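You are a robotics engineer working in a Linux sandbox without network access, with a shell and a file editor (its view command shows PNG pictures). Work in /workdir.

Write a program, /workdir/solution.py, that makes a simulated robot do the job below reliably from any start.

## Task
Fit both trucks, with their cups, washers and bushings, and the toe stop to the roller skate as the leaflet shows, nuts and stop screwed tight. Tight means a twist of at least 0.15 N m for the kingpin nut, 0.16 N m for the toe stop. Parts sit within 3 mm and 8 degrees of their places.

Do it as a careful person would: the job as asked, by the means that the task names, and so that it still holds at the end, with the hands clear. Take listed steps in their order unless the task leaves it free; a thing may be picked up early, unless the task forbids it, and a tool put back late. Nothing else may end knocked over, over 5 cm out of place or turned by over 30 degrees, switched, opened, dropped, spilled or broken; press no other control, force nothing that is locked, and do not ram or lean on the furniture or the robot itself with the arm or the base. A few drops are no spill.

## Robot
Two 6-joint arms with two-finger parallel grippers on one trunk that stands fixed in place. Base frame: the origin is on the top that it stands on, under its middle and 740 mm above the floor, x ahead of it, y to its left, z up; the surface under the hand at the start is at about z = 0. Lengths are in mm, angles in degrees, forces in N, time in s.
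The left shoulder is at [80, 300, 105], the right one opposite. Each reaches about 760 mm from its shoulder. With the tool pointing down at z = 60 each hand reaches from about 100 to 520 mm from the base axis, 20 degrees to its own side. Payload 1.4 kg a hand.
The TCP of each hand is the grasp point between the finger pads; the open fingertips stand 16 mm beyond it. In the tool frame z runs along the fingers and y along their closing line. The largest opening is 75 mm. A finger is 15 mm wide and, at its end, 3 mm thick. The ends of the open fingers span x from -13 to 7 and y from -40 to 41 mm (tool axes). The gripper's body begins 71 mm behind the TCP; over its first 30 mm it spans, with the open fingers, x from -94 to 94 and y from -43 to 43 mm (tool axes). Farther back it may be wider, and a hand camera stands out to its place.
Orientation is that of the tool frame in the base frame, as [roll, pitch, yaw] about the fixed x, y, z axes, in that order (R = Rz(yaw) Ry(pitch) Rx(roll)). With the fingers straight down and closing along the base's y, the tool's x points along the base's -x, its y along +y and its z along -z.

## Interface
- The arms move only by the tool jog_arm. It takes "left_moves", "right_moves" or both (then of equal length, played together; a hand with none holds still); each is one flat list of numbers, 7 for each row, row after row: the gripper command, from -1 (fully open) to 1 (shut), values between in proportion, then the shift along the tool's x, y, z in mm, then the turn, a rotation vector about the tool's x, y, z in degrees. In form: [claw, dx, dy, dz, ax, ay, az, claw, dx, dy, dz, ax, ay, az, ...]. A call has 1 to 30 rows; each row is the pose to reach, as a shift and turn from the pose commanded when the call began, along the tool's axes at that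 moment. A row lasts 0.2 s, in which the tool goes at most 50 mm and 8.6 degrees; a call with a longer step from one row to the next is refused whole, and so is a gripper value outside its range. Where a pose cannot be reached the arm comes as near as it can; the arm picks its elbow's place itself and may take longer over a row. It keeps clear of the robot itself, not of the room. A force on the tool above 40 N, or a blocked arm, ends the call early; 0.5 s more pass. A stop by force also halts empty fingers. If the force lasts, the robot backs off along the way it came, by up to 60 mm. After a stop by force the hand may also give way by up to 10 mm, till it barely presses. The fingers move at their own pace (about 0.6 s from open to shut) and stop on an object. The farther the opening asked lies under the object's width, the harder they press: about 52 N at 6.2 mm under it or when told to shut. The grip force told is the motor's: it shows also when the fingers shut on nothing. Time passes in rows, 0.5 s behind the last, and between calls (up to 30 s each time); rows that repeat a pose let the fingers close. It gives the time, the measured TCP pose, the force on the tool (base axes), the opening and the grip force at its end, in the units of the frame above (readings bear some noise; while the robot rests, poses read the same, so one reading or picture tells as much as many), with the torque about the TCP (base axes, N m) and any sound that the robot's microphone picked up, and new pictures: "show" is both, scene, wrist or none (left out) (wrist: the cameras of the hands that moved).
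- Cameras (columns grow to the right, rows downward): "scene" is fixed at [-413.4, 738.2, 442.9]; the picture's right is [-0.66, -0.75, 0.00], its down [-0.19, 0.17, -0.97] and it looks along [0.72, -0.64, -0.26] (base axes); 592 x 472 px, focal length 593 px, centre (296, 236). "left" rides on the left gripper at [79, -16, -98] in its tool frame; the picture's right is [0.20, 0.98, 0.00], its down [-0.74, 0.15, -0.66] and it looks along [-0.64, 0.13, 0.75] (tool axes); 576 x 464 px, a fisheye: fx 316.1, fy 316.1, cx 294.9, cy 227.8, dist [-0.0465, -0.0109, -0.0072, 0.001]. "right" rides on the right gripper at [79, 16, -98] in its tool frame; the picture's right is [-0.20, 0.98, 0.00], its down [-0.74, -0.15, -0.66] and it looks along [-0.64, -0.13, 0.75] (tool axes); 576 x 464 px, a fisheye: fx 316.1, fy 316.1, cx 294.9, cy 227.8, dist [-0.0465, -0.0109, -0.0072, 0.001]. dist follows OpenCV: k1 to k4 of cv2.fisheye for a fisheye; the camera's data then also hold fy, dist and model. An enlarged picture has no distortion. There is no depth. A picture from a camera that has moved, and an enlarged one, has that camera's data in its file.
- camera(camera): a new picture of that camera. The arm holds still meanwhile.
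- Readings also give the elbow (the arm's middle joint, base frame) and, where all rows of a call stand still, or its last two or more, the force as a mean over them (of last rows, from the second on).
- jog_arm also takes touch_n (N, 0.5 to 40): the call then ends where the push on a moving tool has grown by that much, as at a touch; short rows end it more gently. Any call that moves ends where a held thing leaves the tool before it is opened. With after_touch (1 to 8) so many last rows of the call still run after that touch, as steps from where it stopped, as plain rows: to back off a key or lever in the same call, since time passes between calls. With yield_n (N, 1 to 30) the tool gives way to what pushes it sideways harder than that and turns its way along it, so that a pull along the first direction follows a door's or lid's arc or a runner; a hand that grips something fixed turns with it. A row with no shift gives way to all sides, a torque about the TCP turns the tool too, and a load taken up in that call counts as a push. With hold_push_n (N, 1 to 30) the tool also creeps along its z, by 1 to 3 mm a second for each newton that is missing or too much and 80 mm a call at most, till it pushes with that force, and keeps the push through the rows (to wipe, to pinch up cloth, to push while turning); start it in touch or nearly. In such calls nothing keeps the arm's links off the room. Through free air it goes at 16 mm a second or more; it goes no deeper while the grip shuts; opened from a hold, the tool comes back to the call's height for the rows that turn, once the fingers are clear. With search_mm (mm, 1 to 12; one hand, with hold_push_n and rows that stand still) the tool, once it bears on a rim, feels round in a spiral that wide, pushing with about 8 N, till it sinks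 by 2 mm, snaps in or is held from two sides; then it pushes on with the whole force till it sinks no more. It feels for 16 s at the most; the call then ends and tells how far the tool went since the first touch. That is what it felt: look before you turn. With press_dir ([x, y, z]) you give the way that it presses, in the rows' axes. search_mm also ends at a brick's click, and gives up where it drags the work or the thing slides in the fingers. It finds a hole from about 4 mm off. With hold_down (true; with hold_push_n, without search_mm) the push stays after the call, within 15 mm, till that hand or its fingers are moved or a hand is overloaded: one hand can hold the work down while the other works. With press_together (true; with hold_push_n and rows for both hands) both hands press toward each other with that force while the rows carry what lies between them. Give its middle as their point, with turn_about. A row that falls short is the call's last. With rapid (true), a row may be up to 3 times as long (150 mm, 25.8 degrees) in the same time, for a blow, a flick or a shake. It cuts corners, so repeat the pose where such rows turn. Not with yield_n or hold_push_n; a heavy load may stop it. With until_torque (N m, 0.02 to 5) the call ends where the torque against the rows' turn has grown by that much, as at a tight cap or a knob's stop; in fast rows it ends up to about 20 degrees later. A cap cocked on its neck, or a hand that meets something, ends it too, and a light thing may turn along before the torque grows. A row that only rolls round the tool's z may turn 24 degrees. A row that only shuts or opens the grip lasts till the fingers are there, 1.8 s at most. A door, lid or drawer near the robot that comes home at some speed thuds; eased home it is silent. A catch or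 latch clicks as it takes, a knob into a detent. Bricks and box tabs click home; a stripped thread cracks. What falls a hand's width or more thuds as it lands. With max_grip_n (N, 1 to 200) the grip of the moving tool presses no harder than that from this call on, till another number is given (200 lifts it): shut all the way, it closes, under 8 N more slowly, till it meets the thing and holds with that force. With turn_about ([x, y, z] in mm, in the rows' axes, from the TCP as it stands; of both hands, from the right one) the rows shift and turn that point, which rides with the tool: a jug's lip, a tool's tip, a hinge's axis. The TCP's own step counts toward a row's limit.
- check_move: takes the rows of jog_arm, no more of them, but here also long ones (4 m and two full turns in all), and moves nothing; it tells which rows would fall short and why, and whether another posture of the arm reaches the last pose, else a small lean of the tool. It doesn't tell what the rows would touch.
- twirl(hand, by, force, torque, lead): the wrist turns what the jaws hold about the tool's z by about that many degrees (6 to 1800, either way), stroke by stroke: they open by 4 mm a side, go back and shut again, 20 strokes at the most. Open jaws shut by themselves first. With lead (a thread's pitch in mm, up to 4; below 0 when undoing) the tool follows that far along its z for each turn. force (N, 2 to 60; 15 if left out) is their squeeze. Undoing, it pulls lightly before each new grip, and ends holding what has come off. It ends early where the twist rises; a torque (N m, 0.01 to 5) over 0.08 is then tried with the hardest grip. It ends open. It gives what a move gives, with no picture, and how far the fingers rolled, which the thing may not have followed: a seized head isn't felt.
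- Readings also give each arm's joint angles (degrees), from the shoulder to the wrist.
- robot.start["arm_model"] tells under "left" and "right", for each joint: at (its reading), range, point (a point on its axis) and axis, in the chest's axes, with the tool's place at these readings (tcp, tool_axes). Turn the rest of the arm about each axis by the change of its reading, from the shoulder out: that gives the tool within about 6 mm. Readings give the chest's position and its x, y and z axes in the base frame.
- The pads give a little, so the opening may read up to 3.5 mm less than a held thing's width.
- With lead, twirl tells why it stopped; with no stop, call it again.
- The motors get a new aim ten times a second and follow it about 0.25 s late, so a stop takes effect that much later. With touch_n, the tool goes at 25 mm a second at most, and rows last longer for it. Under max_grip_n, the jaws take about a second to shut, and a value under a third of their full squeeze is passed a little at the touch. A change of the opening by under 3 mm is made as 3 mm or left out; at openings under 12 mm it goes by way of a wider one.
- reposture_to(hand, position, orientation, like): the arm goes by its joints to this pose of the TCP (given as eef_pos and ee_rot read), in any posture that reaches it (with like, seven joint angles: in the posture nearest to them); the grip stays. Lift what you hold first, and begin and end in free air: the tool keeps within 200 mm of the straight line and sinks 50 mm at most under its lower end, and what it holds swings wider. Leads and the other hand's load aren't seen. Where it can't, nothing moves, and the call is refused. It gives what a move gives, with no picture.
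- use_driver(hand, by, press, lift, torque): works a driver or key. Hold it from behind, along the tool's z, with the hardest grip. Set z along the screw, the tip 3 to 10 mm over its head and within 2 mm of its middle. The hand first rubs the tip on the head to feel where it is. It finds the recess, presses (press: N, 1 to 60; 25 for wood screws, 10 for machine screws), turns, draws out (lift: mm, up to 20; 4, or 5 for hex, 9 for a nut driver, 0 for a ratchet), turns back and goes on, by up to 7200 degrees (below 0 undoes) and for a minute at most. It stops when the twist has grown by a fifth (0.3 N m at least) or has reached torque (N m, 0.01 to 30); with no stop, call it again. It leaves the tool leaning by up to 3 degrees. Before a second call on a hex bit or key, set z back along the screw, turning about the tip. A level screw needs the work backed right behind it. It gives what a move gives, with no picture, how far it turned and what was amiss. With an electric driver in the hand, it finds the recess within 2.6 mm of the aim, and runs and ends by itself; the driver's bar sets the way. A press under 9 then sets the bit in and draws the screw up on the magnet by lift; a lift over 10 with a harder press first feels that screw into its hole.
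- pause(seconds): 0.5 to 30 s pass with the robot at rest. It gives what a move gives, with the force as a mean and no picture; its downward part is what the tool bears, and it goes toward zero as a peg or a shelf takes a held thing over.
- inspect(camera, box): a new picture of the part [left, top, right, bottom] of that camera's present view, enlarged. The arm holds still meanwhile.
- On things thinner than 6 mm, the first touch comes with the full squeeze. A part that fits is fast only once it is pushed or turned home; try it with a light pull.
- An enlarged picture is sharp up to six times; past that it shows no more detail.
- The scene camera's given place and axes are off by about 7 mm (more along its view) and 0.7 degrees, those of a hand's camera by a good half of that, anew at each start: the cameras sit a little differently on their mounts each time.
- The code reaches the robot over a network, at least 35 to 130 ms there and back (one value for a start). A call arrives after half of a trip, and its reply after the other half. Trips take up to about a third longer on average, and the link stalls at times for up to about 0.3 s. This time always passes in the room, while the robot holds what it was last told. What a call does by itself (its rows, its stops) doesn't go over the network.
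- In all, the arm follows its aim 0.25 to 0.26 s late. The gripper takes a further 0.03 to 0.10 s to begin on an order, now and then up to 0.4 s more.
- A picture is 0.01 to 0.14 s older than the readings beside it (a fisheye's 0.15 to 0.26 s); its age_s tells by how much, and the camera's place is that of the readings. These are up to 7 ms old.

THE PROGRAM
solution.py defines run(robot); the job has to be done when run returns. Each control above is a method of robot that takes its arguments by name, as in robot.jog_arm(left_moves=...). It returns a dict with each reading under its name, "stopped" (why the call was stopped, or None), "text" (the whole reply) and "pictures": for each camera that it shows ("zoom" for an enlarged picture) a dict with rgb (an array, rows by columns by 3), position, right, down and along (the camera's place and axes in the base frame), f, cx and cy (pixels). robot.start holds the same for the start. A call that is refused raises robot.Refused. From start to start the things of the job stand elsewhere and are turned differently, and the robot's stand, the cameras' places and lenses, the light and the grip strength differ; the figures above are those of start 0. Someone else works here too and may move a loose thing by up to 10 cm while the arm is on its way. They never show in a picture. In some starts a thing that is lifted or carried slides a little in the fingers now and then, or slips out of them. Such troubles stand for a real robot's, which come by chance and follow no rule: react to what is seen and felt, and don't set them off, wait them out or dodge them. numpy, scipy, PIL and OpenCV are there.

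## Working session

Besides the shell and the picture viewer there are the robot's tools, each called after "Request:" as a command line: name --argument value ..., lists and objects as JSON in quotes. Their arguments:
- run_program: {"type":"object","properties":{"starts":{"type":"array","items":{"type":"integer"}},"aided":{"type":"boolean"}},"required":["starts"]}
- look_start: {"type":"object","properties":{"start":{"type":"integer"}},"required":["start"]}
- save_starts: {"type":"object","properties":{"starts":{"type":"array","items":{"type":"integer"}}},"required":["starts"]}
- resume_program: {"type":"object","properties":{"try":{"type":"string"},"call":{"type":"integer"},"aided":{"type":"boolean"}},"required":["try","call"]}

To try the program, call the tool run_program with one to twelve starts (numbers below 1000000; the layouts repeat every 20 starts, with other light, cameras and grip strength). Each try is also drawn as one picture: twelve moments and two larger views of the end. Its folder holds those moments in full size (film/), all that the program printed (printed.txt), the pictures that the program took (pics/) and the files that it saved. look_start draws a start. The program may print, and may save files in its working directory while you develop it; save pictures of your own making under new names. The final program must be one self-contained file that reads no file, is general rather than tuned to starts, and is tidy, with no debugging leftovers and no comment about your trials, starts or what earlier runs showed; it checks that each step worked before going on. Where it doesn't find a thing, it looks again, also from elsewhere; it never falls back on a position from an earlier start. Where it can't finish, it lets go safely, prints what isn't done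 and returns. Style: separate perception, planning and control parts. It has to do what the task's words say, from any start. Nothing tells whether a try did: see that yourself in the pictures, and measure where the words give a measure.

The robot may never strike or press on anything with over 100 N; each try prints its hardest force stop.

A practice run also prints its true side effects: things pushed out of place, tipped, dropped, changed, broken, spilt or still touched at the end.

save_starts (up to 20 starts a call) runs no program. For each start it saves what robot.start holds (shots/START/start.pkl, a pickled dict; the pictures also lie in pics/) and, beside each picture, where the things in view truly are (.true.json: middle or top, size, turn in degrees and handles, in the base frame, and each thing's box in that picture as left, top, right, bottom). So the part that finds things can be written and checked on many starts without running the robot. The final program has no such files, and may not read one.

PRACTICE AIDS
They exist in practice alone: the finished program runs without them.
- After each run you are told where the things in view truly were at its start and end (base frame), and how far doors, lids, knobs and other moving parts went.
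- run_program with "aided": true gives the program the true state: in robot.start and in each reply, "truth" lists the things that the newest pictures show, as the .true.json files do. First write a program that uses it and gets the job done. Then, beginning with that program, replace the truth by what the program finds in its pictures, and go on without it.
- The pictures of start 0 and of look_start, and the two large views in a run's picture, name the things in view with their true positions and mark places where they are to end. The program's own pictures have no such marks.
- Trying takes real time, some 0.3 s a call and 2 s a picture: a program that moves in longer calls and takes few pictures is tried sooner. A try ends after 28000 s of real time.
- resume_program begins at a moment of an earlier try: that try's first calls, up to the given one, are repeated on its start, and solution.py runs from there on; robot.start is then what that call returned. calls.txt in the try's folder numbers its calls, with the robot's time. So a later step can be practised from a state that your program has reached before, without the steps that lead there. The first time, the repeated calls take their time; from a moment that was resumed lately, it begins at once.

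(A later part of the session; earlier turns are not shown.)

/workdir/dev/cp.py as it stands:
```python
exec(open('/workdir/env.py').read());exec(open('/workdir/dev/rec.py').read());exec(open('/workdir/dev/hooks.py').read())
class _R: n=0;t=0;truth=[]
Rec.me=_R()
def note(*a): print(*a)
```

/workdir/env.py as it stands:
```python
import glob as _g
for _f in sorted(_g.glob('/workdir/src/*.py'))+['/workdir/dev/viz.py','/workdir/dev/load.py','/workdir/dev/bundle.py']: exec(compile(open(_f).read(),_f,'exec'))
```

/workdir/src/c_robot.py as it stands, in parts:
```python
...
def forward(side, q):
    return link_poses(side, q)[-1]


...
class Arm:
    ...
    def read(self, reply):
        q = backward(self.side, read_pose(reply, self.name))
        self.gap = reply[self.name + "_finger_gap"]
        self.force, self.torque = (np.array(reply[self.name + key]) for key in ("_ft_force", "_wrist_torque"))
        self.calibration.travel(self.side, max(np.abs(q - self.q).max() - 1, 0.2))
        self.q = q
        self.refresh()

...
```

Request:
run_program --starts '[7,8,9,10,11,13,14,15,17,18,19,0]' --aided true

```text
start 7: the program ran to its end; ended at 24 s after 18 calls; force stops 0; side effects: none; picture: runs/012_start7/film.png
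truly, at the start (base frame, mm): pivot cup middle [251.0, 269.0, 20.0], turned 79.0 degrees; cushion washer middle [223.0, 363.0, 23.0], turned -90.0 degrees; yellow bushing middle [239.0, 308.0, 18.0], turned 112.0 degrees; skate truck middle [371.0, 423.0, 26.0], turned 83.0 degrees; yellow bushing middle [291.0, 472.0, 10.0], turned -16.0 degrees; cushion washer middle [223.0, 418.0, 23.0], turned -90.0 degrees; pivot cup middle [191.0, -68.0, 20.0], turned 32.0 degrees; cushion washer middle [223.0, -127.0, 23.0], turned -90.0 degrees; yellow bushing middle [169.0, 41.0, 10.0], turned 80.0 degrees; skate truck middle [391.0, -176.0, 26.0], turned -87.0 degrees; yellow bushing middle [478.0, -120.0, 6.0], turned -107.0 degrees; cushion washer middle [223.0, -182.0, 23.0], turned -90.0 degrees; kingpin nut middle [175.0, 96.0, 10.0], turned -81.0 degrees; toe stop middle [280.0, -139.0, 31.0], turned 135.0 degrees; left wheel of the rear truck middle [426.0, 421.0, 39.0], turned to -1.0 degrees (shut 0.0, open 360.0); right wheel of the front truck middle [446.0, -180.0, 39.0], turned to -7.5 degrees (shut 0.0, open 360.0)
truly, at the end (base frame, mm): pivot cup middle [251.0, 269.0, 20.0], turned 79.0 degrees; cushion washer middle [223.0, 363.0, 23.0], turned -90.0 degrees; yellow bushing middle [239.0, 308.0, 18.0], turned 112.0 degrees; skate truck middle [371.0, 423.0, 26.0], turned 83.0 degrees; yellow bushing middle [291.0, 472.0, 10.0], turned -16.0 degrees; cushion washer middle [223.0, 418.0, 23.0], turned -90.0 degrees; pivot cup middle [191.0, -68.0, 20.0], turned 32.0 degrees; cushion washer middle [223.0, -127.0, 23.0], turned -90.0 degrees; yellow bushing middle [169.0, 41.0, 10.0], turned 80.0 degrees; skate truck middle [391.0, -176.0, 26.0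], turned -87.0 degrees; yellow bushing middle [478.0, -120.0, 6.0], turned -107.0 degrees; cushion washer middle [223.0, -182.0, 23.0], turned -90.0 degrees; kingpin nut middle [209.0, 202.0, 18.0], turned 85.0 degrees; kingpin nut middle [175.0, 96.0, 10.0], turned -81.0 degrees; toe stop middle [280.0, -139.0, 31.0], turned 135.0 degrees; roller skate middle [318.0, 115.0, 132.0], turned -90.0 degrees
truly, parts that move: left wheel of the rear truck turns from 0 (shut) to 360 (open) degrees: -1 at the start, -1 to -1 on the way, -1 at the end; right wheel of the front truck turns from 0 (shut) to 360 (open) degrees: -7.5 at the start, -7.5 to -7.5 on the way, -7.5 at the end; left wheel of the front truck turns from 0 (shut) to 360 (open) degrees: -7.4 at the start, -7.4 to -7.4 on the way, -7.4 at the end; right wheel of the rear truck turns from 0 (shut) to 360 (open) degrees: -1 at the start, -1 to -1 on the way, -1 at the end

start 8: the program ran to its end; ended at 23 s after 19 calls; force stops 0; side effects: none; picture: runs/012_start8/film.png
truly, at the start (base frame, mm): pivot cup middle [222.0, 8.0, 20.0], turned -128.0 degrees; cushion washer middle [223.0, 263.0, 23.0], turned -90.0 degrees; yellow bushing middle [271.0, 263.0, 18.0], turned -90.0 degrees; skate truck middle [399.0, 339.0, 22.0], turned -9.0 degrees; cushion washer middle [223.0, 318.0, 23.0], turned -90.0 degrees; pivot cup middle [189.0, -93.0, 20.0], turned 75.0 degrees; cushion washer middle [223.0, -227.0, 23.0], turned -90.0 degrees; yellow bushing middle [405.0, -309.0, 18.0], turned 97.0 degrees; skate truck middle [363.0, -227.0, 32.0], turned -90.0 degrees; yellow bushing middle [304.0, -287.0, 18.0], turned -90.0 degrees; cushion washer middle [223.0, -282.0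, 23.0], turned -90.0 degrees; kingpin nut middle [178.0, 115.0, 11.0], turned -136.0 degrees; kingpin nut middle [204.0, 54.0, 18.0], turned 58.0 degrees; toe stop middle [179.0, -151.0, 19.0], turned 69.0 degrees; left wheel of the rear truck middle [397.0, 285.0, 40.0], turned to -29.4 degrees (shut 0.0, open 360.0); right wheel of the front truck middle [418.0, -238.0, 42.0], turned to -0.0 degrees (shut 0.0, open 360.0)
truly, at the end (base frame, mm): pivot cup middle [222.0, 8.0, 20.0], turned -128.0 degrees; cushion washer middle [223.0, 263.0, 23.0], turned -90.0 degrees; yellow bushing middle [271.0, 263.0, 18.0], turned -90.0 degrees; skate truck middle [399.0, 339.0, 22.0], turned -9.0 degrees; yellow bushing middle [179.0, 335.0, 11.0], turned 76.0 degrees; cushion washer middle [223.0, 318.0, 23.0], turned -90.0 degrees; pivot cup middle [189.0, -93.0, 20.0], turned 75.0 degrees; cushion washer middle [223.0, -227.0, 23.0], turned -90.0 degrees; yellow bushing middle [405.0, -309.0, 18.0], turned 97.0 degrees; skate truck middle [363.0, -227.0, 32.0], turned -90.0 degrees; yellow bushing middle [304.0, -287.0, 18.0], turned -90.0 degrees; cushion washer middle [223.0, -282.0, 23.0], turned -90.0 degrees; kingpin nut middle [178.0, 115.0, 11.0], turned -136.0 degrees; kingpin nut middle [204.0, 54.0, 18.0], turned 58.0 degrees; toe stop middle [179.0, -151.0, 19.0], turned 69.0 degrees; left wheel of the front truck middle [308.0, -238.0, 42.0], turned to -0.0 degrees (shut 0.0, open 360.0)
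truly, parts that move: left wheel of the rear truck turns from 0 (shut) to 360 (open) degrees: -29.4 at the start, -29.4 to -29.4 on the way, -29.4 at the end; right wheel of the front truck turns from 0 (shut) to 360 (open) degrees: -0 at the start, -0 to -0 on the way, -0 at the end; left wheel of the front truck turns from 0 (shut) to 360 (open) degrees: -0 at the start, -0 to -0 on the way, -0 at the end

start 9: the program ran to its end; ended at 23 s after 18 calls; force stops 0; side effects: none; picture: runs/012_start9/film.png
truly, at the start (base frame, mm): pivot cup middle [329.0, -133.0, 20.0], turned -8.0 degrees; cushion washer middle [273.0, 313.0, 23.0], turned -90.0 degrees; yellow bushing middle [228.0, 318.0, 11.0], turned -157.0 degrees; skate truck middle [413.0, 303.0, 32.0], turned 90.0 degrees; yellow bushing middle [321.0, 368.0, 18.0], turned -90.0 degrees; cushion washer middle [273.0, 368.0, 23.0], turned -90.0 degrees; pivot cup middle [255.0, 180.0, 20.0], turned -15.0 degrees; cushion washer middle [273.0, -177.0, 23.0], turned -90.0 degrees; yellow bushing middle [321.0, -177.0, 18.0], turned -90.0 degrees; skate truck middle [450.0, -213.0, 26.0], turned -72.0 degrees; yellow bushing middle [321.0, -232.0, 18.0], turned -90.0 degrees; cushion washer middle [273.0, -232.0, 23.0], turned -90.0 degrees; kingpin nut middle [312.0, 317.0, 18.0], turned 156.0 degrees; kingpin nut middle [241.0, 82.0, 18.0], turned -103.0 degrees; toe stop middle [245.0, -84.0, 31.0], turned -172.0 degrees; right wheel of the rear truck middle [358.0, 314.0, 42.0], turned to -0.0 degrees (shut 0.0, open 360.0)
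truly, at the end (base frame, mm): pivot cup middle [329.0, -133.0, 20.0], turned -8.0 degrees; cushion washer middle [273.0, 313.0, 23.0], turned -90.0 degrees; yellow bushing middle [228.0, 318.0, 11.0], turned -157.0 degrees; skate truck middle [413.0, 303.0, 32.0], turned 90.0 degrees; yellow bushing middle [321.0, 368.0, 18.0], turned -90.0 degrees; cushion washer middle [273.0, 368.0, 23.0], turned -90.0 degrees; pivot cup middle [255.0, 180.0, 20.0], turned -15.0 degrees; cushion washer middle [273.0, -177.0, 23.0], turned -90.0 degrees; yellow bushing middle [321.0, -177.0, 18.0], turned -90.0 degrees; skate truck middle [450.0, -213.0, 26.0], turned -72.0 degrees; yellow bushing middle [321.0, -232.0, 18.0], turned -90.0 degrees; cushion washer middle [273.0, -232.0, 23.0], turned -90.0 degrees; kingpin nut middle [312.0, 317.0, 18.0], turned 156.0 degrees; kingpin nut middle [241.0, 82.0, 18.0], turned -103.0 degrees; toe stop middle [245.0, -84.0, 31.0], turned -172.0 degrees; right wheel of the rear truck middle [358.0, 314.0, 42.0], turned to -0.0 degrees (shut 0.0, open 360.0)
truly, parts that move: right wheel of the rear truck turns from 0 (shut) to 360 (open) degrees: -0 at the start, -0 to -0 on the way, -0 at the end; left wheel of the front truck turns from 0 (shut) to 360 (open) degrees: -7.3 at the start, -7.3 to -7.3 on the way, -7.3 at the end

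start 10: the program ran to its end; ended at 24 s after 18 calls; force stops 0; side effects: none; picture: runs/012_start10/film.png
truly, at the start (base frame, mm): pivot cup middle [267.0, -102.0, 20.0], turned -13.0 degrees; cushion washer middle [273.0, 163.0, 23.0], turned -90.0 degrees; yellow bushing middle [333.0, 94.0, 18.0], turned -118.0 degrees; skate truck middle [498.0, 171.0, 25.0], turned -174.0 degrees; yellow bushing middle [321.0, 218.0, 18.0], turned -90.0 degrees; cushion washer middle [273.0, 218.0, 23.0], turned -90.0 degrees; pivot cup middle [266.0, -21.0, 20.0], turned 0.0 degrees; cushion washer middle [273.0, -327.0, 23.0], turned -90.0 degrees; yellow bushing middle [389.0, -305.0, 18.0], turned 51.0 degrees; skate truck middle [458.0, -384.0, 22.0], turned -20.0 degrees; yellow bushing middle [388.0, -410.0, 18.0], turned 17.0 degrees; cushion washer middle [273.0, -382.0, 23.0], turned -90.0 degrees; kingpin nut middle [321.0, 155.0, 18.0], turned 178.0 degrees; kingpin nut middle [225.0, 50.0, 10.0], turned -88.0 degrees; toe stop middle [325.0, -271.0, 31.0], turned -114.0 degrees; right wheel of the front truck middle [482.0, -336.0, 40.0], turned to -19.9 degrees (shut 0.0, open 360.0)
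truly, at the end (base frame, mm): pivot cup middle [267.0, -102.0, 20.0], turned -13.0 degrees; cushion washer middle [273.0, 163.0, 23.0], turned -90.0 degrees; yellow bushing middle [333.0, 94.0, 18.0], turned -118.0 degrees; skate truck middle [498.0, 171.0, 25.0], turned -174.0 degrees; yellow bushing middle [321.0, 218.0, 18.0], turned -90.0 degrees; cushion washer middle [273.0, 218.0, 23.0], turned -90.0 degrees; pivot cup middle [266.0, -21.0, 20.0], turned 0.0 degrees; cushion washer middle [273.0, -327.0, 23.0], turned -90.0 degrees; yellow bushing middle [389.0, -305.0, 18.0], turned 51.0 degrees; skate truck middle [458.0, -384.0, 22.0], turned -20.0 degrees; yellow bushing middle [388.0, -410.0, 18.0], turned 17.0 degrees; cushion washer middle [273.0, -382.0, 23.0], turned -90.0 degrees; kingpin nut middle [321.0, 155.0, 18.0], turned 178.0 degrees; kingpin nut middle [225.0, 50.0, 10.0], turned -88.0 degrees; toe stop middle [325.0, -271.0, 31.0], turned -114.0 degrees; roller skate middle [368.0, -85.0, 132.0], turned -90.0 degrees
truly, parts that move: right wheel of the front truck turns from 0 (shut) to 360 (open) degrees: -19.9 at the start, -19.9 to -19.9 on the way, -19.9 at the end; left wheel of the rear truck turns from 0 (shut) to 360 (open) degrees: -6.6 at the start, -6.6 to -6.6 on the way, -6.6 at the end; left wheel of the front truck turns from 0 (shut) to 360 (open) degrees: -1.8 at the start, -1.8 to -1.8 on the way, -1.8 at the end

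start 11: the program ran to its end; ended at 22 s after 18 calls; force stops 0; side effects: none; picture: runs/012_start11/film.png
truly, at the start (base frame, mm): pivot cup middle [202.0, -104.0, 20.0], turned 118.0 degrees; cushion washer middle [223.0, 263.0, 23.0], turned -90.0 degrees; yellow bushing middle [209.0, 28.0, 18.0], turned 140.0 degrees; skate truck middle [393.0, 320.0, 22.0], turned 2.0 degrees; yellow bushing middle [286.0, 374.0, 6.0], turned 22.0 degrees; cushion washer middle [223.0, 318.0, 23.0], turned -90.0 degrees; pivot cup middle [282.0, 164.0, 20.0], turned 135.0 degrees; cushion washer middle [223.0, -227.0, 23.0], turned -90.0 degrees; yellow bushing middle [375.0, -309.0, 18.0], turned 33.0 degrees; skate truck middle [363.0, -227.0, 32.0], turned -90.0 degrees; yellow bushing middle [416.0, -294.0, 18.0], turned 103.0 degrees; cushion washer middle [223.0, -282.0, 23.0], turned -90.0 degrees; kingpin nut middle [226.0, 204.0, 18.0], turned -149.0 degrees; kingpin nut middle [222.0, -37.0, 18.0], turned -31.0 degrees; toe stop middle [270.0, -167.0, 31.0], turned 75.0 degrees; left wheel of the rear truck middle [400.0, 267.0, 40.0], turned to -29.5 degrees (shut 0.0, open 360.0)
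truly, at the end (base frame, mm): pivot cup middle [202.0, -104.0, 20.0], turned 118.0 degrees; cushion washer middle [223.0, 263.0, 23.0], turned -90.0 degrees; yellow bushing middle [209.0, 28.0, 18.0], turned 140.0 degrees; skate truck middle [393.0, 320.0, 22.0], turned 2.0 degrees; cushion washer middle [223.0, 318.0, 23.0], turned -90.0 degrees; pivot cup middle [282.0, 164.0, 20.0], turned 135.0 degrees; cushion washer middle [223.0, -227.0, 23.0], turned -90.0 degrees; yellow bushing middle [375.0, -309.0, 18.0], turned 33.0 degrees; skate truck middle [363.0, -227.0, 32.0], turned -90.0 degrees; yellow bushing middle [416.0, -294.0, 18.0], turned 103.0 degrees; cushion washer middle [223.0, -282.0, 23.0], turned -90.0 degrees; kingpin nut middle [226.0, 204.0, 18.0], turned -149.0 degrees; kingpin nut middle [222.0, -37.0, 18.0], turned -31.0 degrees; toe stop middle [270.0, -167.0, 31.0], turned 75.0 degrees; left wheel of the front truck middle [308.0, -238.0, 42.0], turned to -0.0 degrees (shut 0.0, open 360.0); left wheel of the rear truck middle [400.0, 267.0, 40.0], turned to -29.5 degrees (shut 0.0, open 360.0)
truly, parts that move: left wheel of the rear truck turns from 0 (shut) to 360 (open) degrees: -29.5 at the start, -29.5 to -29.5 on the way, -29.5 at the end; right wheel of the front truck turns from 0 (shut) to 360 (open) degrees: -0 at the start, -0 to -0 on the way, -0 at the end; left wheel of the front truck turns from 0 (shut) to 360 (open) degrees: -0 at the start, -0 to -0 on the way, -0 at the end; right wheel of the rear truck turns from 0 (shut) to 360 (open) degrees: -6.9 at the start, -6.9 to -6.9 on the way, -6.9 at the end

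start 13: the program ran to its end; ended at 23 s after 18 calls; force stops 0; side effects: none; picture: runs/012_start13/film.png
truly, at the start (base frame, mm): pivot cup middle [247.0, 325.0, 7.0], turned 175.0 degrees; cushion washer middle [273.0, 213.0, 23.0], turned -90.0 degrees; skate truck middle [413.0, 203.0, 32.0], turned 90.0 degrees; yellow bushing middle [321.0, 268.0, 18.0], turned -90.0 degrees; cushion washer middle [273.0, 268.0, 23.0], turned -90.0 degrees; pivot cup middle [230.0, -332.0, 8.0], turned -117.0 degrees; cushion washer middle [273.0, -277.0, 23.0], turned -90.0 degrees; yellow bushing middle [487.0, -346.0, 18.0], turned 21.0 degrees; skate truck middle [413.0, -277.0, 32.0], turned -90.0 degrees; yellow bushing middle [229.0, -134.0, 11.0], turned -98.0 degrees; cushion washer middle [273.0, -332.0, 23.0], turned -90.0 degrees; kingpin nut middle [258.0, -4.0, 18.0], turned 93.0 degrees; kingpin nut middle [294.0, 125.0, 18.0], turned 65.0 degrees; toe stop middle [425.0, -353.0, 31.0], turned -114.0 degrees; left wheel of the front truck middle [358.0, -288.0, 42.0], turned to -0.0 degrees (shut 0.0, open 360.0); right wheel of the front truck middle [468.0, -288.0, 42.0], turned to -0.0 degrees (shut 0.0, open 360.0)
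truly, at the end (base frame, mm): pivot cup middle [247.0, 325.0, 7.0], turned 175.0 degrees; cushion washer middle [273.0, 213.0, 23.0], turned -90.0 degrees; yellow bushing middle [248.0, 138.0, 18.0], turned -5.0 degrees; skate truck middle [413.0, 203.0, 32.0], turned 90.0 degrees; yellow bushing middle [321.0, 268.0, 18.0], turned -90.0 degrees; cushion washer middle [273.0, 268.0, 23.0], turned -90.0 degrees; pivot cup middle [230.0, -332.0, 8.0], turned -117.0 degrees; cushion washer middle [273.0, -277.0, 23.0], turned -90.0 degrees; yellow bushing middle [487.0, -346.0, 18.0], turned 21.0 degrees; skate truck middle [413.0, -277.0, 32.0], turned -92.0 degrees; yellow bushing middle [229.0, -134.0, 11.0], turned -98.0 degrees; cushion washer middle [273.0, -332.0, 23.0], turned -90.0 degrees; kingpin nut middle [258.0, -4.0, 18.0], turned 93.0 degrees; kingpin nut middle [294.0, 125.0, 18.0], turned 65.0 degrees; toe stop middle [425.0, -353.0, 31.0], turned -114.0 degrees; left wheel of the front truck middle [358.0, -285.0, 42.0], turned to -16.7 degrees (shut 0.0, open 360.0)
truly, parts that move: left wheel of the front truck turns from 0 (shut) to 360 (open) degrees: -0 at the start, -16.7 to -0 on the way, -16.7 at the end; right wheel of the front truck turns from 0 (shut) to 360 (open) degrees: -0 at the start, -0.4 to -0 on the way, -0.4 at the end; right wheel of the rear truck turns from 0 (shut) to 360 (open) degrees: -0 at the start, -0 to -0 on the way, -0 at the end

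start 14: the program ran to its end; ended at 22 s after 18 calls; force stops 0; side effects: none; picture: runs/012_start14/film.png
truly, at the start (base frame, mm): pivot cup middle [285.0, -4.0, 20.0], turned -73.0 degrees; cushion washer middle [273.0, 163.0, 23.0], turned -90.0 degrees; yellow bushing middle [280.0, -55.0, 18.0], turned 29.0 degrees; skate truck middle [442.0, 205.0, 26.0], turned 88.0 degrees; yellow bushing middle [338.0, 265.0, 10.0], turned 166.0 degrees; cushion washer middle [273.0, 218.0, 23.0], turned -90.0 degrees; pivot cup middle [284.0, -119.0, 20.0], turned -22.0 degrees; cushion washer middle [273.0, -327.0, 23.0], turned -90.0 degrees; yellow bushing middle [384.0, -411.0, 18.0], turned 114.0 degrees; skate truck middle [451.0, -337.0, 26.0], turned -10.0 degrees; yellow bushing middle [218.0, -301.0, 10.0], turned 78.0 degrees; cushion washer middle [273.0, -382.0, 23.0], turned -90.0 degrees; kingpin nut middle [224.0, -189.0, 10.0], turned 89.0 degrees; kingpin nut middle [268.0, 98.0, 18.0], turned -90.0 degrees; toe stop middle [273.0, -257.0, 35.0], turned -90.0 degrees; right wheel of the front truck middle [466.0, -284.0, 39.0], turned to -7.4 degrees (shut 0.0, open 360.0)
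truly, at the end (base frame, mm): pivot cup middle [285.0, -4.0, 20.0], turned -73.0 degrees; cushion washer middle [273.0, 163.0, 23.0], turned -90.0 degrees; yellow bushing middle [280.0, -55.0, 18.0], turned 29.0 degrees; skate truck middle [442.0, 205.0, 26.0], turned 88.0 degrees; yellow bushing middle [338.0, 265.0, 10.0], turned 166.0 degrees; cushion washer middle [273.0, 218.0, 23.0], turned -90.0 degrees; pivot cup middle [284.0, -119.0, 20.0], turned -22.0 degrees; cushion washer middle [273.0, -327.0, 23.0], turned -90.0 degrees; yellow bushing middle [384.0, -411.0, 18.0], turned 114.0 degrees; skate truck middle [451.0, -337.0, 26.0], turned -10.0 degrees; yellow bushing middle [218.0, -301.0, 10.0], turned 78.0 degrees; cushion washer middle [273.0, -382.0, 23.0], turned -90.0 degrees; kingpin nut middle [224.0, -189.0, 10.0], turned 89.0 degrees; kingpin nut middle [268.0, 98.0, 18.0], turned -90.0 degrees; toe stop middle [273.0, -257.0, 35.0], turned -90.0 degrees; right wheel of the rear truck middle [387.0, 212.0, 39.0], turned to -8.3 degrees (shut 0.0, open 360.0)
truly, parts that move: right wheel of the front truck turns from 0 (shut) to 360 (open) degrees: -7.4 at the start, -7.4 to -7.4 on the way, -7.4 at the end; right wheel of the rear truck turns from 0 (shut) to 360 (open) degrees: -8.3 at the start, -8.3 to -8.3 on the way, -8.3 at the end; left wheel of the front truck turns from 0 (shut) to 360 (open) degrees: -7.4 at the start, -7.4 to -7.4 on the way, -7.4 at the end

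start 15: the program ran to its end; ended at 22 s after 20 calls; force stops 0; side effects: none; picture: runs/012_start15/film.png
truly, at the start (base frame, mm): pivot cup middle [209.0, 73.0, 20.0], turned -150.0 degrees; cushion washer middle [223.0, 213.0, 23.0], turned -90.0 degrees; yellow bushing middle [170.0, 305.0, 10.0], turned 69.0 degrees; skate truck middle [403.0, 283.0, 26.0], turned -108.0 degrees; yellow bushing middle [268.0, 135.0, 18.0], turned -12.0 degrees; cushion washer middle [223.0, 268.0, 23.0], turned -90.0 degrees; pivot cup middle [295.0, -289.0, 20.0], turned 53.0 degrees; cushion washer middle [223.0, -277.0, 23.0], turned -90.0 degrees; yellow bushing middle [266.0, -174.0, 18.0], turned 147.0 degrees; skate truck middle [366.0, -341.0, 26.0], turned -87.0 degrees; yellow bushing middle [265.0, -218.0, 18.0], turned -44.0 degrees; cushion washer middle [223.0, -332.0, 23.0], turned -90.0 degrees; kingpin nut middle [199.0, -27.0, 18.0], turned 89.0 degrees; toe stop middle [124.0, -198.0, 19.0], turned -170.0 degrees; left wheel of the rear truck middle [349.0, 296.0, 39.0], turned to -10.7 degrees (shut 0.0, open 360.0); right wheel of the front truck middle [421.0, -344.0, 39.0], turned to -1.0 degrees (shut 0.0, open 360.0)
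truly, at the end (base frame, mm): pivot cup middle [209.0, 73.0, 20.0], turned -150.0 degrees; cushion washer middle [223.0, 213.0, 23.0], turned -90.0 degrees; yellow bushing middle [170.0, 305.0, 10.0], turned 69.0 degrees; skate truck middle [403.0, 283.0, 26.0], turned -108.0 degrees; yellow bushing middle [268.0, 135.0, 18.0], turned -12.0 degrees; cushion washer middle [223.0, 268.0, 23.0], turned -90.0 degrees; pivot cup middle [295.0, -289.0, 20.0], turned 53.0 degrees; cushion washer middle [223.0, -277.0, 23.0], turned -90.0 degrees; yellow bushing middle [266.0, -174.0, 18.0], turned 147.0 degrees; skate truck middle [366.0, -341.0, 26.0], turned -87.0 degrees; yellow bushing middle [265.0, -218.0, 18.0], turned -44.0 degrees; cushion washer middle [223.0, -332.0, 23.0], turned -90.0 degrees; kingpin nut middle [204.0, 146.0, 18.0], turned -162.0 degrees; kingpin nut middle [199.0, -27.0, 18.0], turned 89.0 degrees; toe stop middle [124.0, -198.0, 19.0], turned -170.0 degrees; left wheel of the front truck middle [312.0, -348.0, 39.0], turned to -1.0 degrees (shut 0.0, open 360.0)
truly, parts that move: left wheel of the rear truck turns from 0 (shut) to 360 (open) degrees: -10.7 at the start, -10.7 to -10.7 on the way, -10.7 at the end; right wheel of the front truck turns from 0 (shut) to 360 (open) degrees: -1 at the start, -1 to -1 on the way, -1 at the end; left wheel of the front truck turns from 0 (shut) to 360 (open) degrees: -1 at the start, -1 to -1 on the way, -1 at the end

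start 17: the program ran to its end; ended at 22 s after 18 calls; force stops 0; side effects: none; picture: runs/012_start17/film.png
truly, at the start (base frame, mm): pivot cup middle [253.0, 368.0, 7.0], turned -4.0 degrees; cushion washer middle [223.0, 263.0, 23.0], turned -90.0 degrees; skate truck middle [374.0, 365.0, 21.0], turned -137.0 degrees; yellow bushing middle [203.0, 99.0, 18.0], turned 99.0 degrees; cushion washer middle [223.0, 318.0, 23.0], turned -90.0 degrees; pivot cup middle [257.0, 204.0, 20.0], turned 176.0 degrees; cushion washer middle [223.0, -227.0, 23.0], turned -90.0 degrees; yellow bushing middle [373.0, -328.0, 10.0], turned 0.0 degrees; skate truck middle [363.0, -227.0, 32.0], turned -90.0 degrees; yellow bushing middle [309.0, -289.0, 18.0], turned -43.0 degrees; cushion washer middle [223.0, -282.0, 23.0], turned -90.0 degrees; kingpin nut middle [225.0, 22.0, 18.0], turned -121.0 degrees; kingpin nut middle [178.0, -14.0, 11.0], turned 45.0 degrees; toe stop middle [125.0, -155.0, 19.0], turned -8.0 degrees; right wheel of the rear truck middle [408.0, 324.0, 40.0], turned to -20.0 degrees (shut 0.0, open 360.0); right wheel of the front truck middle [418.0, -238.0, 42.0], turned to -0.0 degrees (shut 0.0, open 360.0)
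truly, at the end (base frame, mm): pivot cup middle [253.0, 368.0, 7.0], turned -4.0 degrees; cushion washer middle [223.0, 263.0, 23.0], turned -90.0 degrees; yellow bushing middle [209.0, 207.0, 18.0], turned -93.0 degrees; skate truck middle [374.0, 365.0, 21.0], turned -137.0 degrees; yellow bushing middle [203.0, 99.0, 18.0], turned 99.0 degrees; cushion washer middle [223.0, 318.0, 23.0], turned -90.0 degrees; pivot cup middle [257.0, 204.0, 20.0], turned 176.0 degrees; cushion washer middle [223.0, -227.0, 23.0], turned -90.0 degrees; yellow bushing middle [373.0, -328.0, 10.0], turned 0.0 degrees; skate truck middle [363.0, -227.0, 32.0], turned -90.0 degrees; yellow bushing middle [309.0, -289.0, 18.0], turned -43.0 degrees; cushion washer middle [223.0, -282.0, 23.0], turned -90.0 degrees; kingpin nut middle [225.0, 22.0, 18.0], turned -121.0 degrees; kingpin nut middle [178.0, -14.0, 11.0], turned 45.0 degrees; toe stop middle [125.0, -155.0, 19.0], turned -8.0 degrees; left wheel of the front truck middle [308.0, -238.0, 42.0], turned to -0.0 degrees (shut 0.0, open 360.0)
truly, parts that move: right wheel of the rear truck turns from 0 (shut) to 360 (open) degrees: -20 at the start, -20 to -20 on the way, -20 at the end; right wheel of the front truck turns from 0 (shut) to 360 (open) degrees: -0 at the start, -0 to -0 on the way, -0 at the end; left wheel of the front truck turns from 0 (shut) to 360 (open) degrees: -0 at the start, -0 to -0 on the way, -0 at the end; left wheel of the rear truck turns from 0 (shut) to 360 (open) degrees: -0.3 at the start, -0.3 to -0.3 on the way, -0.3 at the end

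start 18: the program ran to its end; ended at 23 s after 19 calls; force stops 0; side effects: none; picture: runs/012_start18/film.png
truly, at the start (base frame, mm): pivot cup middle [167.0, -113.0, 7.0], turned 91.0 degrees; yellow bushing middle [271.0, 81.0, 18.0], turned 124.0 degrees; skate truck middle [377.0, 243.0, 22.0], turned -1.0 degrees; yellow bushing middle [270.0, 199.0, 18.0], turned -134.0 degrees; pivot cup middle [228.0, -85.0, 20.0], turned -175.0 degrees; cushion washer middle [223.0, -327.0, 23.0], turned -90.0 degrees; yellow bushing middle [178.0, -341.0, 11.0], turned 155.0 degrees; skate truck middle [414.0, -438.0, 21.0], turned 139.0 degrees; yellow bushing middle [366.0, -338.0, 20.0], turned -70.0 degrees; cushion washer middle [223.0, -382.0, 23.0], turned -90.0 degrees; kingpin nut middle [212.0, -193.0, 18.0], turned 68.0 degrees; kingpin nut middle [196.0, 74.0, 18.0], turned 19.0 degrees; toe stop middle [276.0, -331.0, 31.0], turned 44.0 degrees; right wheel of the rear truck middle [387.0, 299.0, 28.0], turned to -4.3 degrees (shut 0.0, open 360.0); left wheel of the rear truck middle [382.0, 190.0, 40.0], turned to -25.5 degrees (shut 0.0, open 360.0); left wheel of the front truck middle [448.0, -397.0, 40.0], turned to -29.6 degrees (shut 0.0, open 360.0)
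truly, at the end (base frame, mm): pivot cup middle [167.0, -113.0, 7.0], turned 91.0 degrees; cushion washer middle [223.0, 163.0, 23.0], turned -90.0 degrees; yellow bushing middle [271.0, 81.0, 18.0], turned 124.0 degrees; skate truck middle [377.0, 243.0, 22.0], turned -1.0 degrees; yellow bushing middle [270.0, 199.0, 18.0], turned -134.0 degrees; cushion washer middle [223.0, 218.0, 23.0], turned -90.0 degrees; pivot cup middle [228.0, -85.0, 20.0], turned -175.0 degrees; cushion washer middle [223.0, -327.0, 23.0], turned -90.0 degrees; yellow bushing middle [178.0, -341.0, 11.0], turned 155.0 degrees; skate truck middle [414.0, -438.0, 21.0], turned 139.0 degrees; yellow bushing middle [366.0, -338.0, 20.0], turned -70.0 degrees; cushion washer middle [223.0, -382.0, 23.0], turned -90.0 degrees; kingpin nut middle [212.0, -193.0, 18.0], turned 68.0 degrees; kingpin nut middle [196.0, 74.0, 18.0], turned 19.0 degrees; toe stop middle [276.0, -331.0, 31.0], turned 44.0 degrees; right wheel of the rear truck middle [387.0, 299.0, 28.0], turned to -4.3 degrees (shut 0.0, open 360.0)
truly, parts that move: right wheel of the rear truck turns from 0 (shut) to 360 (open) degrees: -4.3 at the start, -4.3 to -4.3 on the way, -4.3 at the end; left wheel of the rear truck turns from 0 (shut) to 360 (open) degrees: -25.5 at the start, -25.5 to -25.5 on the way, -25.5 at the end; left wheel of the front truck turns from 0 (shut) to 360 (open) degrees: -29.6 at the start, -29.6 to -29.6 on the way, -29.6 at the end; right wheel of the front truck turns from 0 (shut) to 360 (open) degrees: -11.6 at the start, -11.6 to -11.6 on the way, -11.6 at the end

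start 19: the program ran to its end; ended at 24 s after 19 calls; force stops 0; side effects: none; picture: runs/012_start19/film.png
truly, at the start (base frame, mm): pivot cup middle [155.0, 132.0, 20.0], turned -141.0 degrees; cushion washer middle [173.0, 213.0, 23.0], turned -90.0 degrees; yellow bushing middle [224.0, 112.0, 18.0], turned 66.0 degrees; skate truck middle [264.0, 347.0, 27.0], turned 27.0 degrees; yellow bushing middle [234.0, 266.0, 18.0], turned 3.0 degrees; cushion washer middle [173.0, 268.0, 23.0], turned -90.0 degrees; pivot cup middle [161.0, -15.0, 20.0], turned -150.0 degrees; yellow bushing middle [177.0, -93.0, 18.0], turned 107.0 degrees; skate truck middle [392.0, -305.0, 22.0], turned -88.0 degrees; yellow bushing middle [149.0, -235.0, 18.0], turned -166.0 degrees; cushion washer middle [173.0, -332.0, 23.0], turned -90.0 degrees; kingpin nut middle [168.0, 88.0, 18.0], turned -90.0 degrees; kingpin nut middle [225.0, 158.0, 18.0], turned -96.0 degrees; toe stop middle [275.0, -283.0, 31.0], turned 113.0 degrees; left wheel of the front truck middle [339.0, -312.0, 40.0], turned to -26.5 degrees (shut 0.0, open 360.0); right wheel of the front truck middle [448.0, -313.0, 28.0], turned to -5.1 degrees (shut 0.0, open 360.0)
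truly, at the end (base frame, mm): pivot cup middle [155.0, 132.0, 20.0], turned -141.0 degrees; cushion washer middle [173.0, 213.0, 23.0], turned -90.0 degrees; yellow bushing middle [224.0, 112.0, 18.0], turned 66.0 degrees; skate truck middle [264.0, 347.0, 27.0], turned 27.0 degrees; yellow bushing middle [234.0, 266.0, 18.0], turned 3.0 degrees; cushion washer middle [173.0, 268.0, 23.0], turned -90.0 degrees; pivot cup middle [161.0, -15.0, 20.0], turned -150.0 degrees; cushion washer middle [173.0, -277.0, 23.0], turned -90.0 degrees; yellow bushing middle [177.0, -93.0, 18.0], turned 107.0 degrees; skate truck middle [392.0, -305.0, 22.0], turned -88.0 degrees; yellow bushing middle [149.0, -235.0, 18.0], turned -166.0 degrees; cushion washer middle [173.0, -332.0, 23.0], turned -90.0 degrees; kingpin nut middle [168.0, 88.0, 18.0], turned -90.0 degrees; kingpin nut middle [225.0, 158.0, 18.0], turned -96.0 degrees; toe stop middle [275.0, -283.0, 31.0], turned 113.0 degrees; left wheel of the rear truck middle [301.0, 305.0, 38.0], turned to 18.0 degrees (shut 0.0, open 360.0)
truly, parts that move: left wheel of the front truck turns from 0 (shut) to 360 (open) degrees: -26.5 at the start, -26.5 to -26.5 on the way, -26.5 at the end; right wheel of the front truck turns from 0 (shut) to 360 (open) degrees: -5.1 at the start, -5.1 to -5.1 on the way, -5.1 at the end; left wheel of the rear truck turns from 0 (shut) to 360 (open) degrees: 18 at the start, 18 to 18 on the way, 18 at the end

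start 0: the program ran to its end; ended at 22 s after 20 calls; force stops 0; side effects: none; picture: runs/012_start0/film.png
truly, at the start (base frame, mm): pivot cup middle [199.0, -3.0, 20.0], turned 143.0 degrees; cushion washer middle [223.0, 263.0, 23.0], turned -90.0 degrees; yellow bushing middle [180.0, 357.0, 6.0], turned -21.0 degrees; skate truck middle [394.0, 330.0, 26.0], turned -112.0 degrees; yellow bushing middle [227.0, 88.0, 18.0], turned 8.0 degrees; cushion washer middle [223.0, 318.0, 23.0], turned -90.0 degrees; pivot cup middle [263.0, -193.0, 20.0], turned 8.0 degrees; cushion washer middle [223.0, -227.0, 23.0], turned -90.0 degrees; yellow bushing middle [177.0, -79.0, 11.0], turned -91.0 degrees; skate truck middle [400.0, -317.0, 21.0], turned 60.0 degrees; yellow bushing middle [289.0, -229.0, 18.0], turned -14.0 degrees; cushion washer middle [223.0, -282.0, 23.0], turned -90.0 degrees; kingpin nut middle [179.0, 272.0, 11.0], turned -116.0 degrees; toe stop middle [183.0, -171.0, 19.0], turned -94.0 degrees; right wheel of the rear truck middle [443.0, 304.0, 39.0], turned to -8.9 degrees (shut 0.0, open 360.0); right wheel of the front truck middle [354.0, -289.0, 40.0], turned to -16.0 degrees (shut 0.0, open 360.0)
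truly, at the end (base frame, mm): pivot cup middle [199.0, -3.0, 20.0], turned 143.0 degrees; cushion washer middle [223.0, 263.0, 23.0], turned -90.0 degrees; yellow bushing middle [180.0, 357.0, 6.0], turned -21.0 degrees; skate truck middle [394.0, 330.0, 26.0], turned -112.0 degrees; yellow bushing middle [227.0, 88.0, 18.0], turned 8.0 degrees; cushion washer middle [223.0, 318.0, 23.0], turned -90.0 degrees; pivot cup middle [263.0, -193.0, 20.0], turned 8.0 degrees; cushion washer middle [223.0, -227.0, 23.0], turned -90.0 degrees; yellow bushing middle [177.0, -79.0, 11.0], turned -91.0 degrees; skate truck middle [400.0, -317.0, 21.0], turned 60.0 degrees; yellow bushing middle [289.0, -229.0, 18.0], turned -14.0 degrees; cushion washer middle [223.0, -282.0, 23.0], turned -90.0 degrees; kingpin nut middle [219.0, 221.0, 18.0], turned 142.0 degrees; kingpin nut middle [179.0, 272.0, 11.0], turned -116.0 degrees; toe stop middle [183.0, -171.0, 19.0], turned -94.0 degrees; left wheel of the rear truck middle [341.0, 345.0, 39.0], turned to -8.9 degrees (shut 0.0, open 360.0)
truly, parts that move: right wheel of the rear truck turns from 0 (shut) to 360 (open) degrees: -8.9 at the start, -8.9 to -8.9 on the way, -8.9 at the end; right wheel of the front truck turns from 0 (shut) to 360 (open) degrees: -16 at the start, -16 to -16 on the way, -16 at the end; left wheel of the front truck turns from 0 (shut) to 360 (open) degrees: -38.6 at the start, -38.6 to -38.6 on the way, -38.6 at the end; left wheel of the rear truck turns from 0 (shut) to 360 (open) degrees: -8.9 at the start, -8.9 to -8.9 on the way, -8.9 at the end
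```

```bash
cd /workdir; for d in runs/012_*; do echo $d $(grep wall $d/notes.txt | awk '{printf "%d ", $5-1798962700}') $(grep -E "edge" $d/notes.txt | sed -E 's/.*edge ([0-9]+)[.0-9]*/\1/') $(grep hand $d/notes.txt | awk '{printf "%s%s ", substr($6,1,1),$7}') $(grep cast $d/notes.txt | sed 's/.*cast//') $(grep -c "no view" $d/notes.txt); done; python3 - <<'E'
exec(open('/workdir/dev/cp.py').read())
print(forward(1,np.linspace([0.4,25.7,76.4,79.1,89.7,0],[0,-30,110,84,85,0.],8))[:,:3,3].T)
E
```

```text
runs/012_start0 132 161 658 [325. 20. -0.] [0. 0. 0.] T0.52 T0.59 T0.53 T0.45 T0.56 T0.64 T0.64 T0.80 [-0.04 -0.06] [-0. -0.04] 0
runs/012_start10 103 134 969 [370. -85. -0.] [0. 0. 0.] T0.62 T0.50 T0.66 T0.70 T0.68 T0.50 T0.55 T0.63 [0.04 0.06] [0.05 0.03] 0
runs/012_start11 114 143 762 [325. 15. -0.] [0. 0. 0.] T0.55 T0.54 T0.55 T0.71 T0.59 T0.69 T0.63 T0.78 [ 0.01 -0. ] [-0.01 -0.02] 0
runs/012_start13 103 136 746 [380. -35. -0.] [0. 0. 0.] T0.60 T0.42 T0.65 T0.76 T0.58 T0.55 T0.56 T0.72 [ 0.01 -0.02] [ 0.03 -0.06] 0
runs/012_start14 116 146 670 [385. -85. -0.] [0. 0. 0.] T0.68 T0.50 T0.63 T0.78 T0.82 T0.45 T0.44 T0.49 [-0.04 -0.06] [-0.04 -0.06] 0
runs/012_start15 116 149 837 [300. -30. -0.] [0. 0. 0.] T0.61 T0.49 T0.60 T0.48 T0.59 T0.50 T0.47 T0.58 [ 0.02 -0. ] [ 0. -0.03] 0
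runs/012_start17 116 146 1012 [325. 10. -0.] [0. 0. 0.] T0.57 T0.63 T0.56 T0.61 T0.57 T0.75 T0.74 T0.85 [0.04 0.05] [0.02 0. ] 0
runs/012_start18 103 135 779 [305. -80. -0.] [0. 0. 0.] T0.59 T0.56 T0.62 T0.55 T0.62 T0.65 T0.76 T0.57 [0.01 0.04] [0.05 0.04] 0
runs/012_start19 129 159 933 [245. -30. -0.] [0. 0. 0.] T0.79 T0.61 T0.78 T0.60 T0.59 T0.74 T0.75 T0.85 [-0. -0.] [0.03 0.01] 0
runs/012_start7 103 134 642 [340. 115. -0.] [0. 0. 0.] F0.28 T0.46 T0.68 T0.50 T0.51 T0.57 T0.62 T0.79 [0.09 0.05] [0.05 0.02] 0
runs/012_start8 131 161 959 [325. 15. -0.] [0. 0. 0.] T0.54 T0.55 T0.53 T0.59 T0.81 T0.65 T0.63 T0.78 [-0.01 -0.05] [-0.03 -0.08] 0
runs/012_start9 131 160 729 [375. 50. -0.] [0. 0. 0.] T0.50 T0.59 T0.58 T0.72 T0.45 T0.65 T0.66 T0.54 [ 0.01 -0. ] [-0.01 -0. ] 0
[[397.58 373.06 346.3  317.96 288.73 259.31 230.39 202.61]
 [296.77 295.31 293.81 292.26 290.66 289.   287.28 285.51]
 [111.02 136.59 157.73 174.21 185.94 192.89 195.15 192.9 ]]
```

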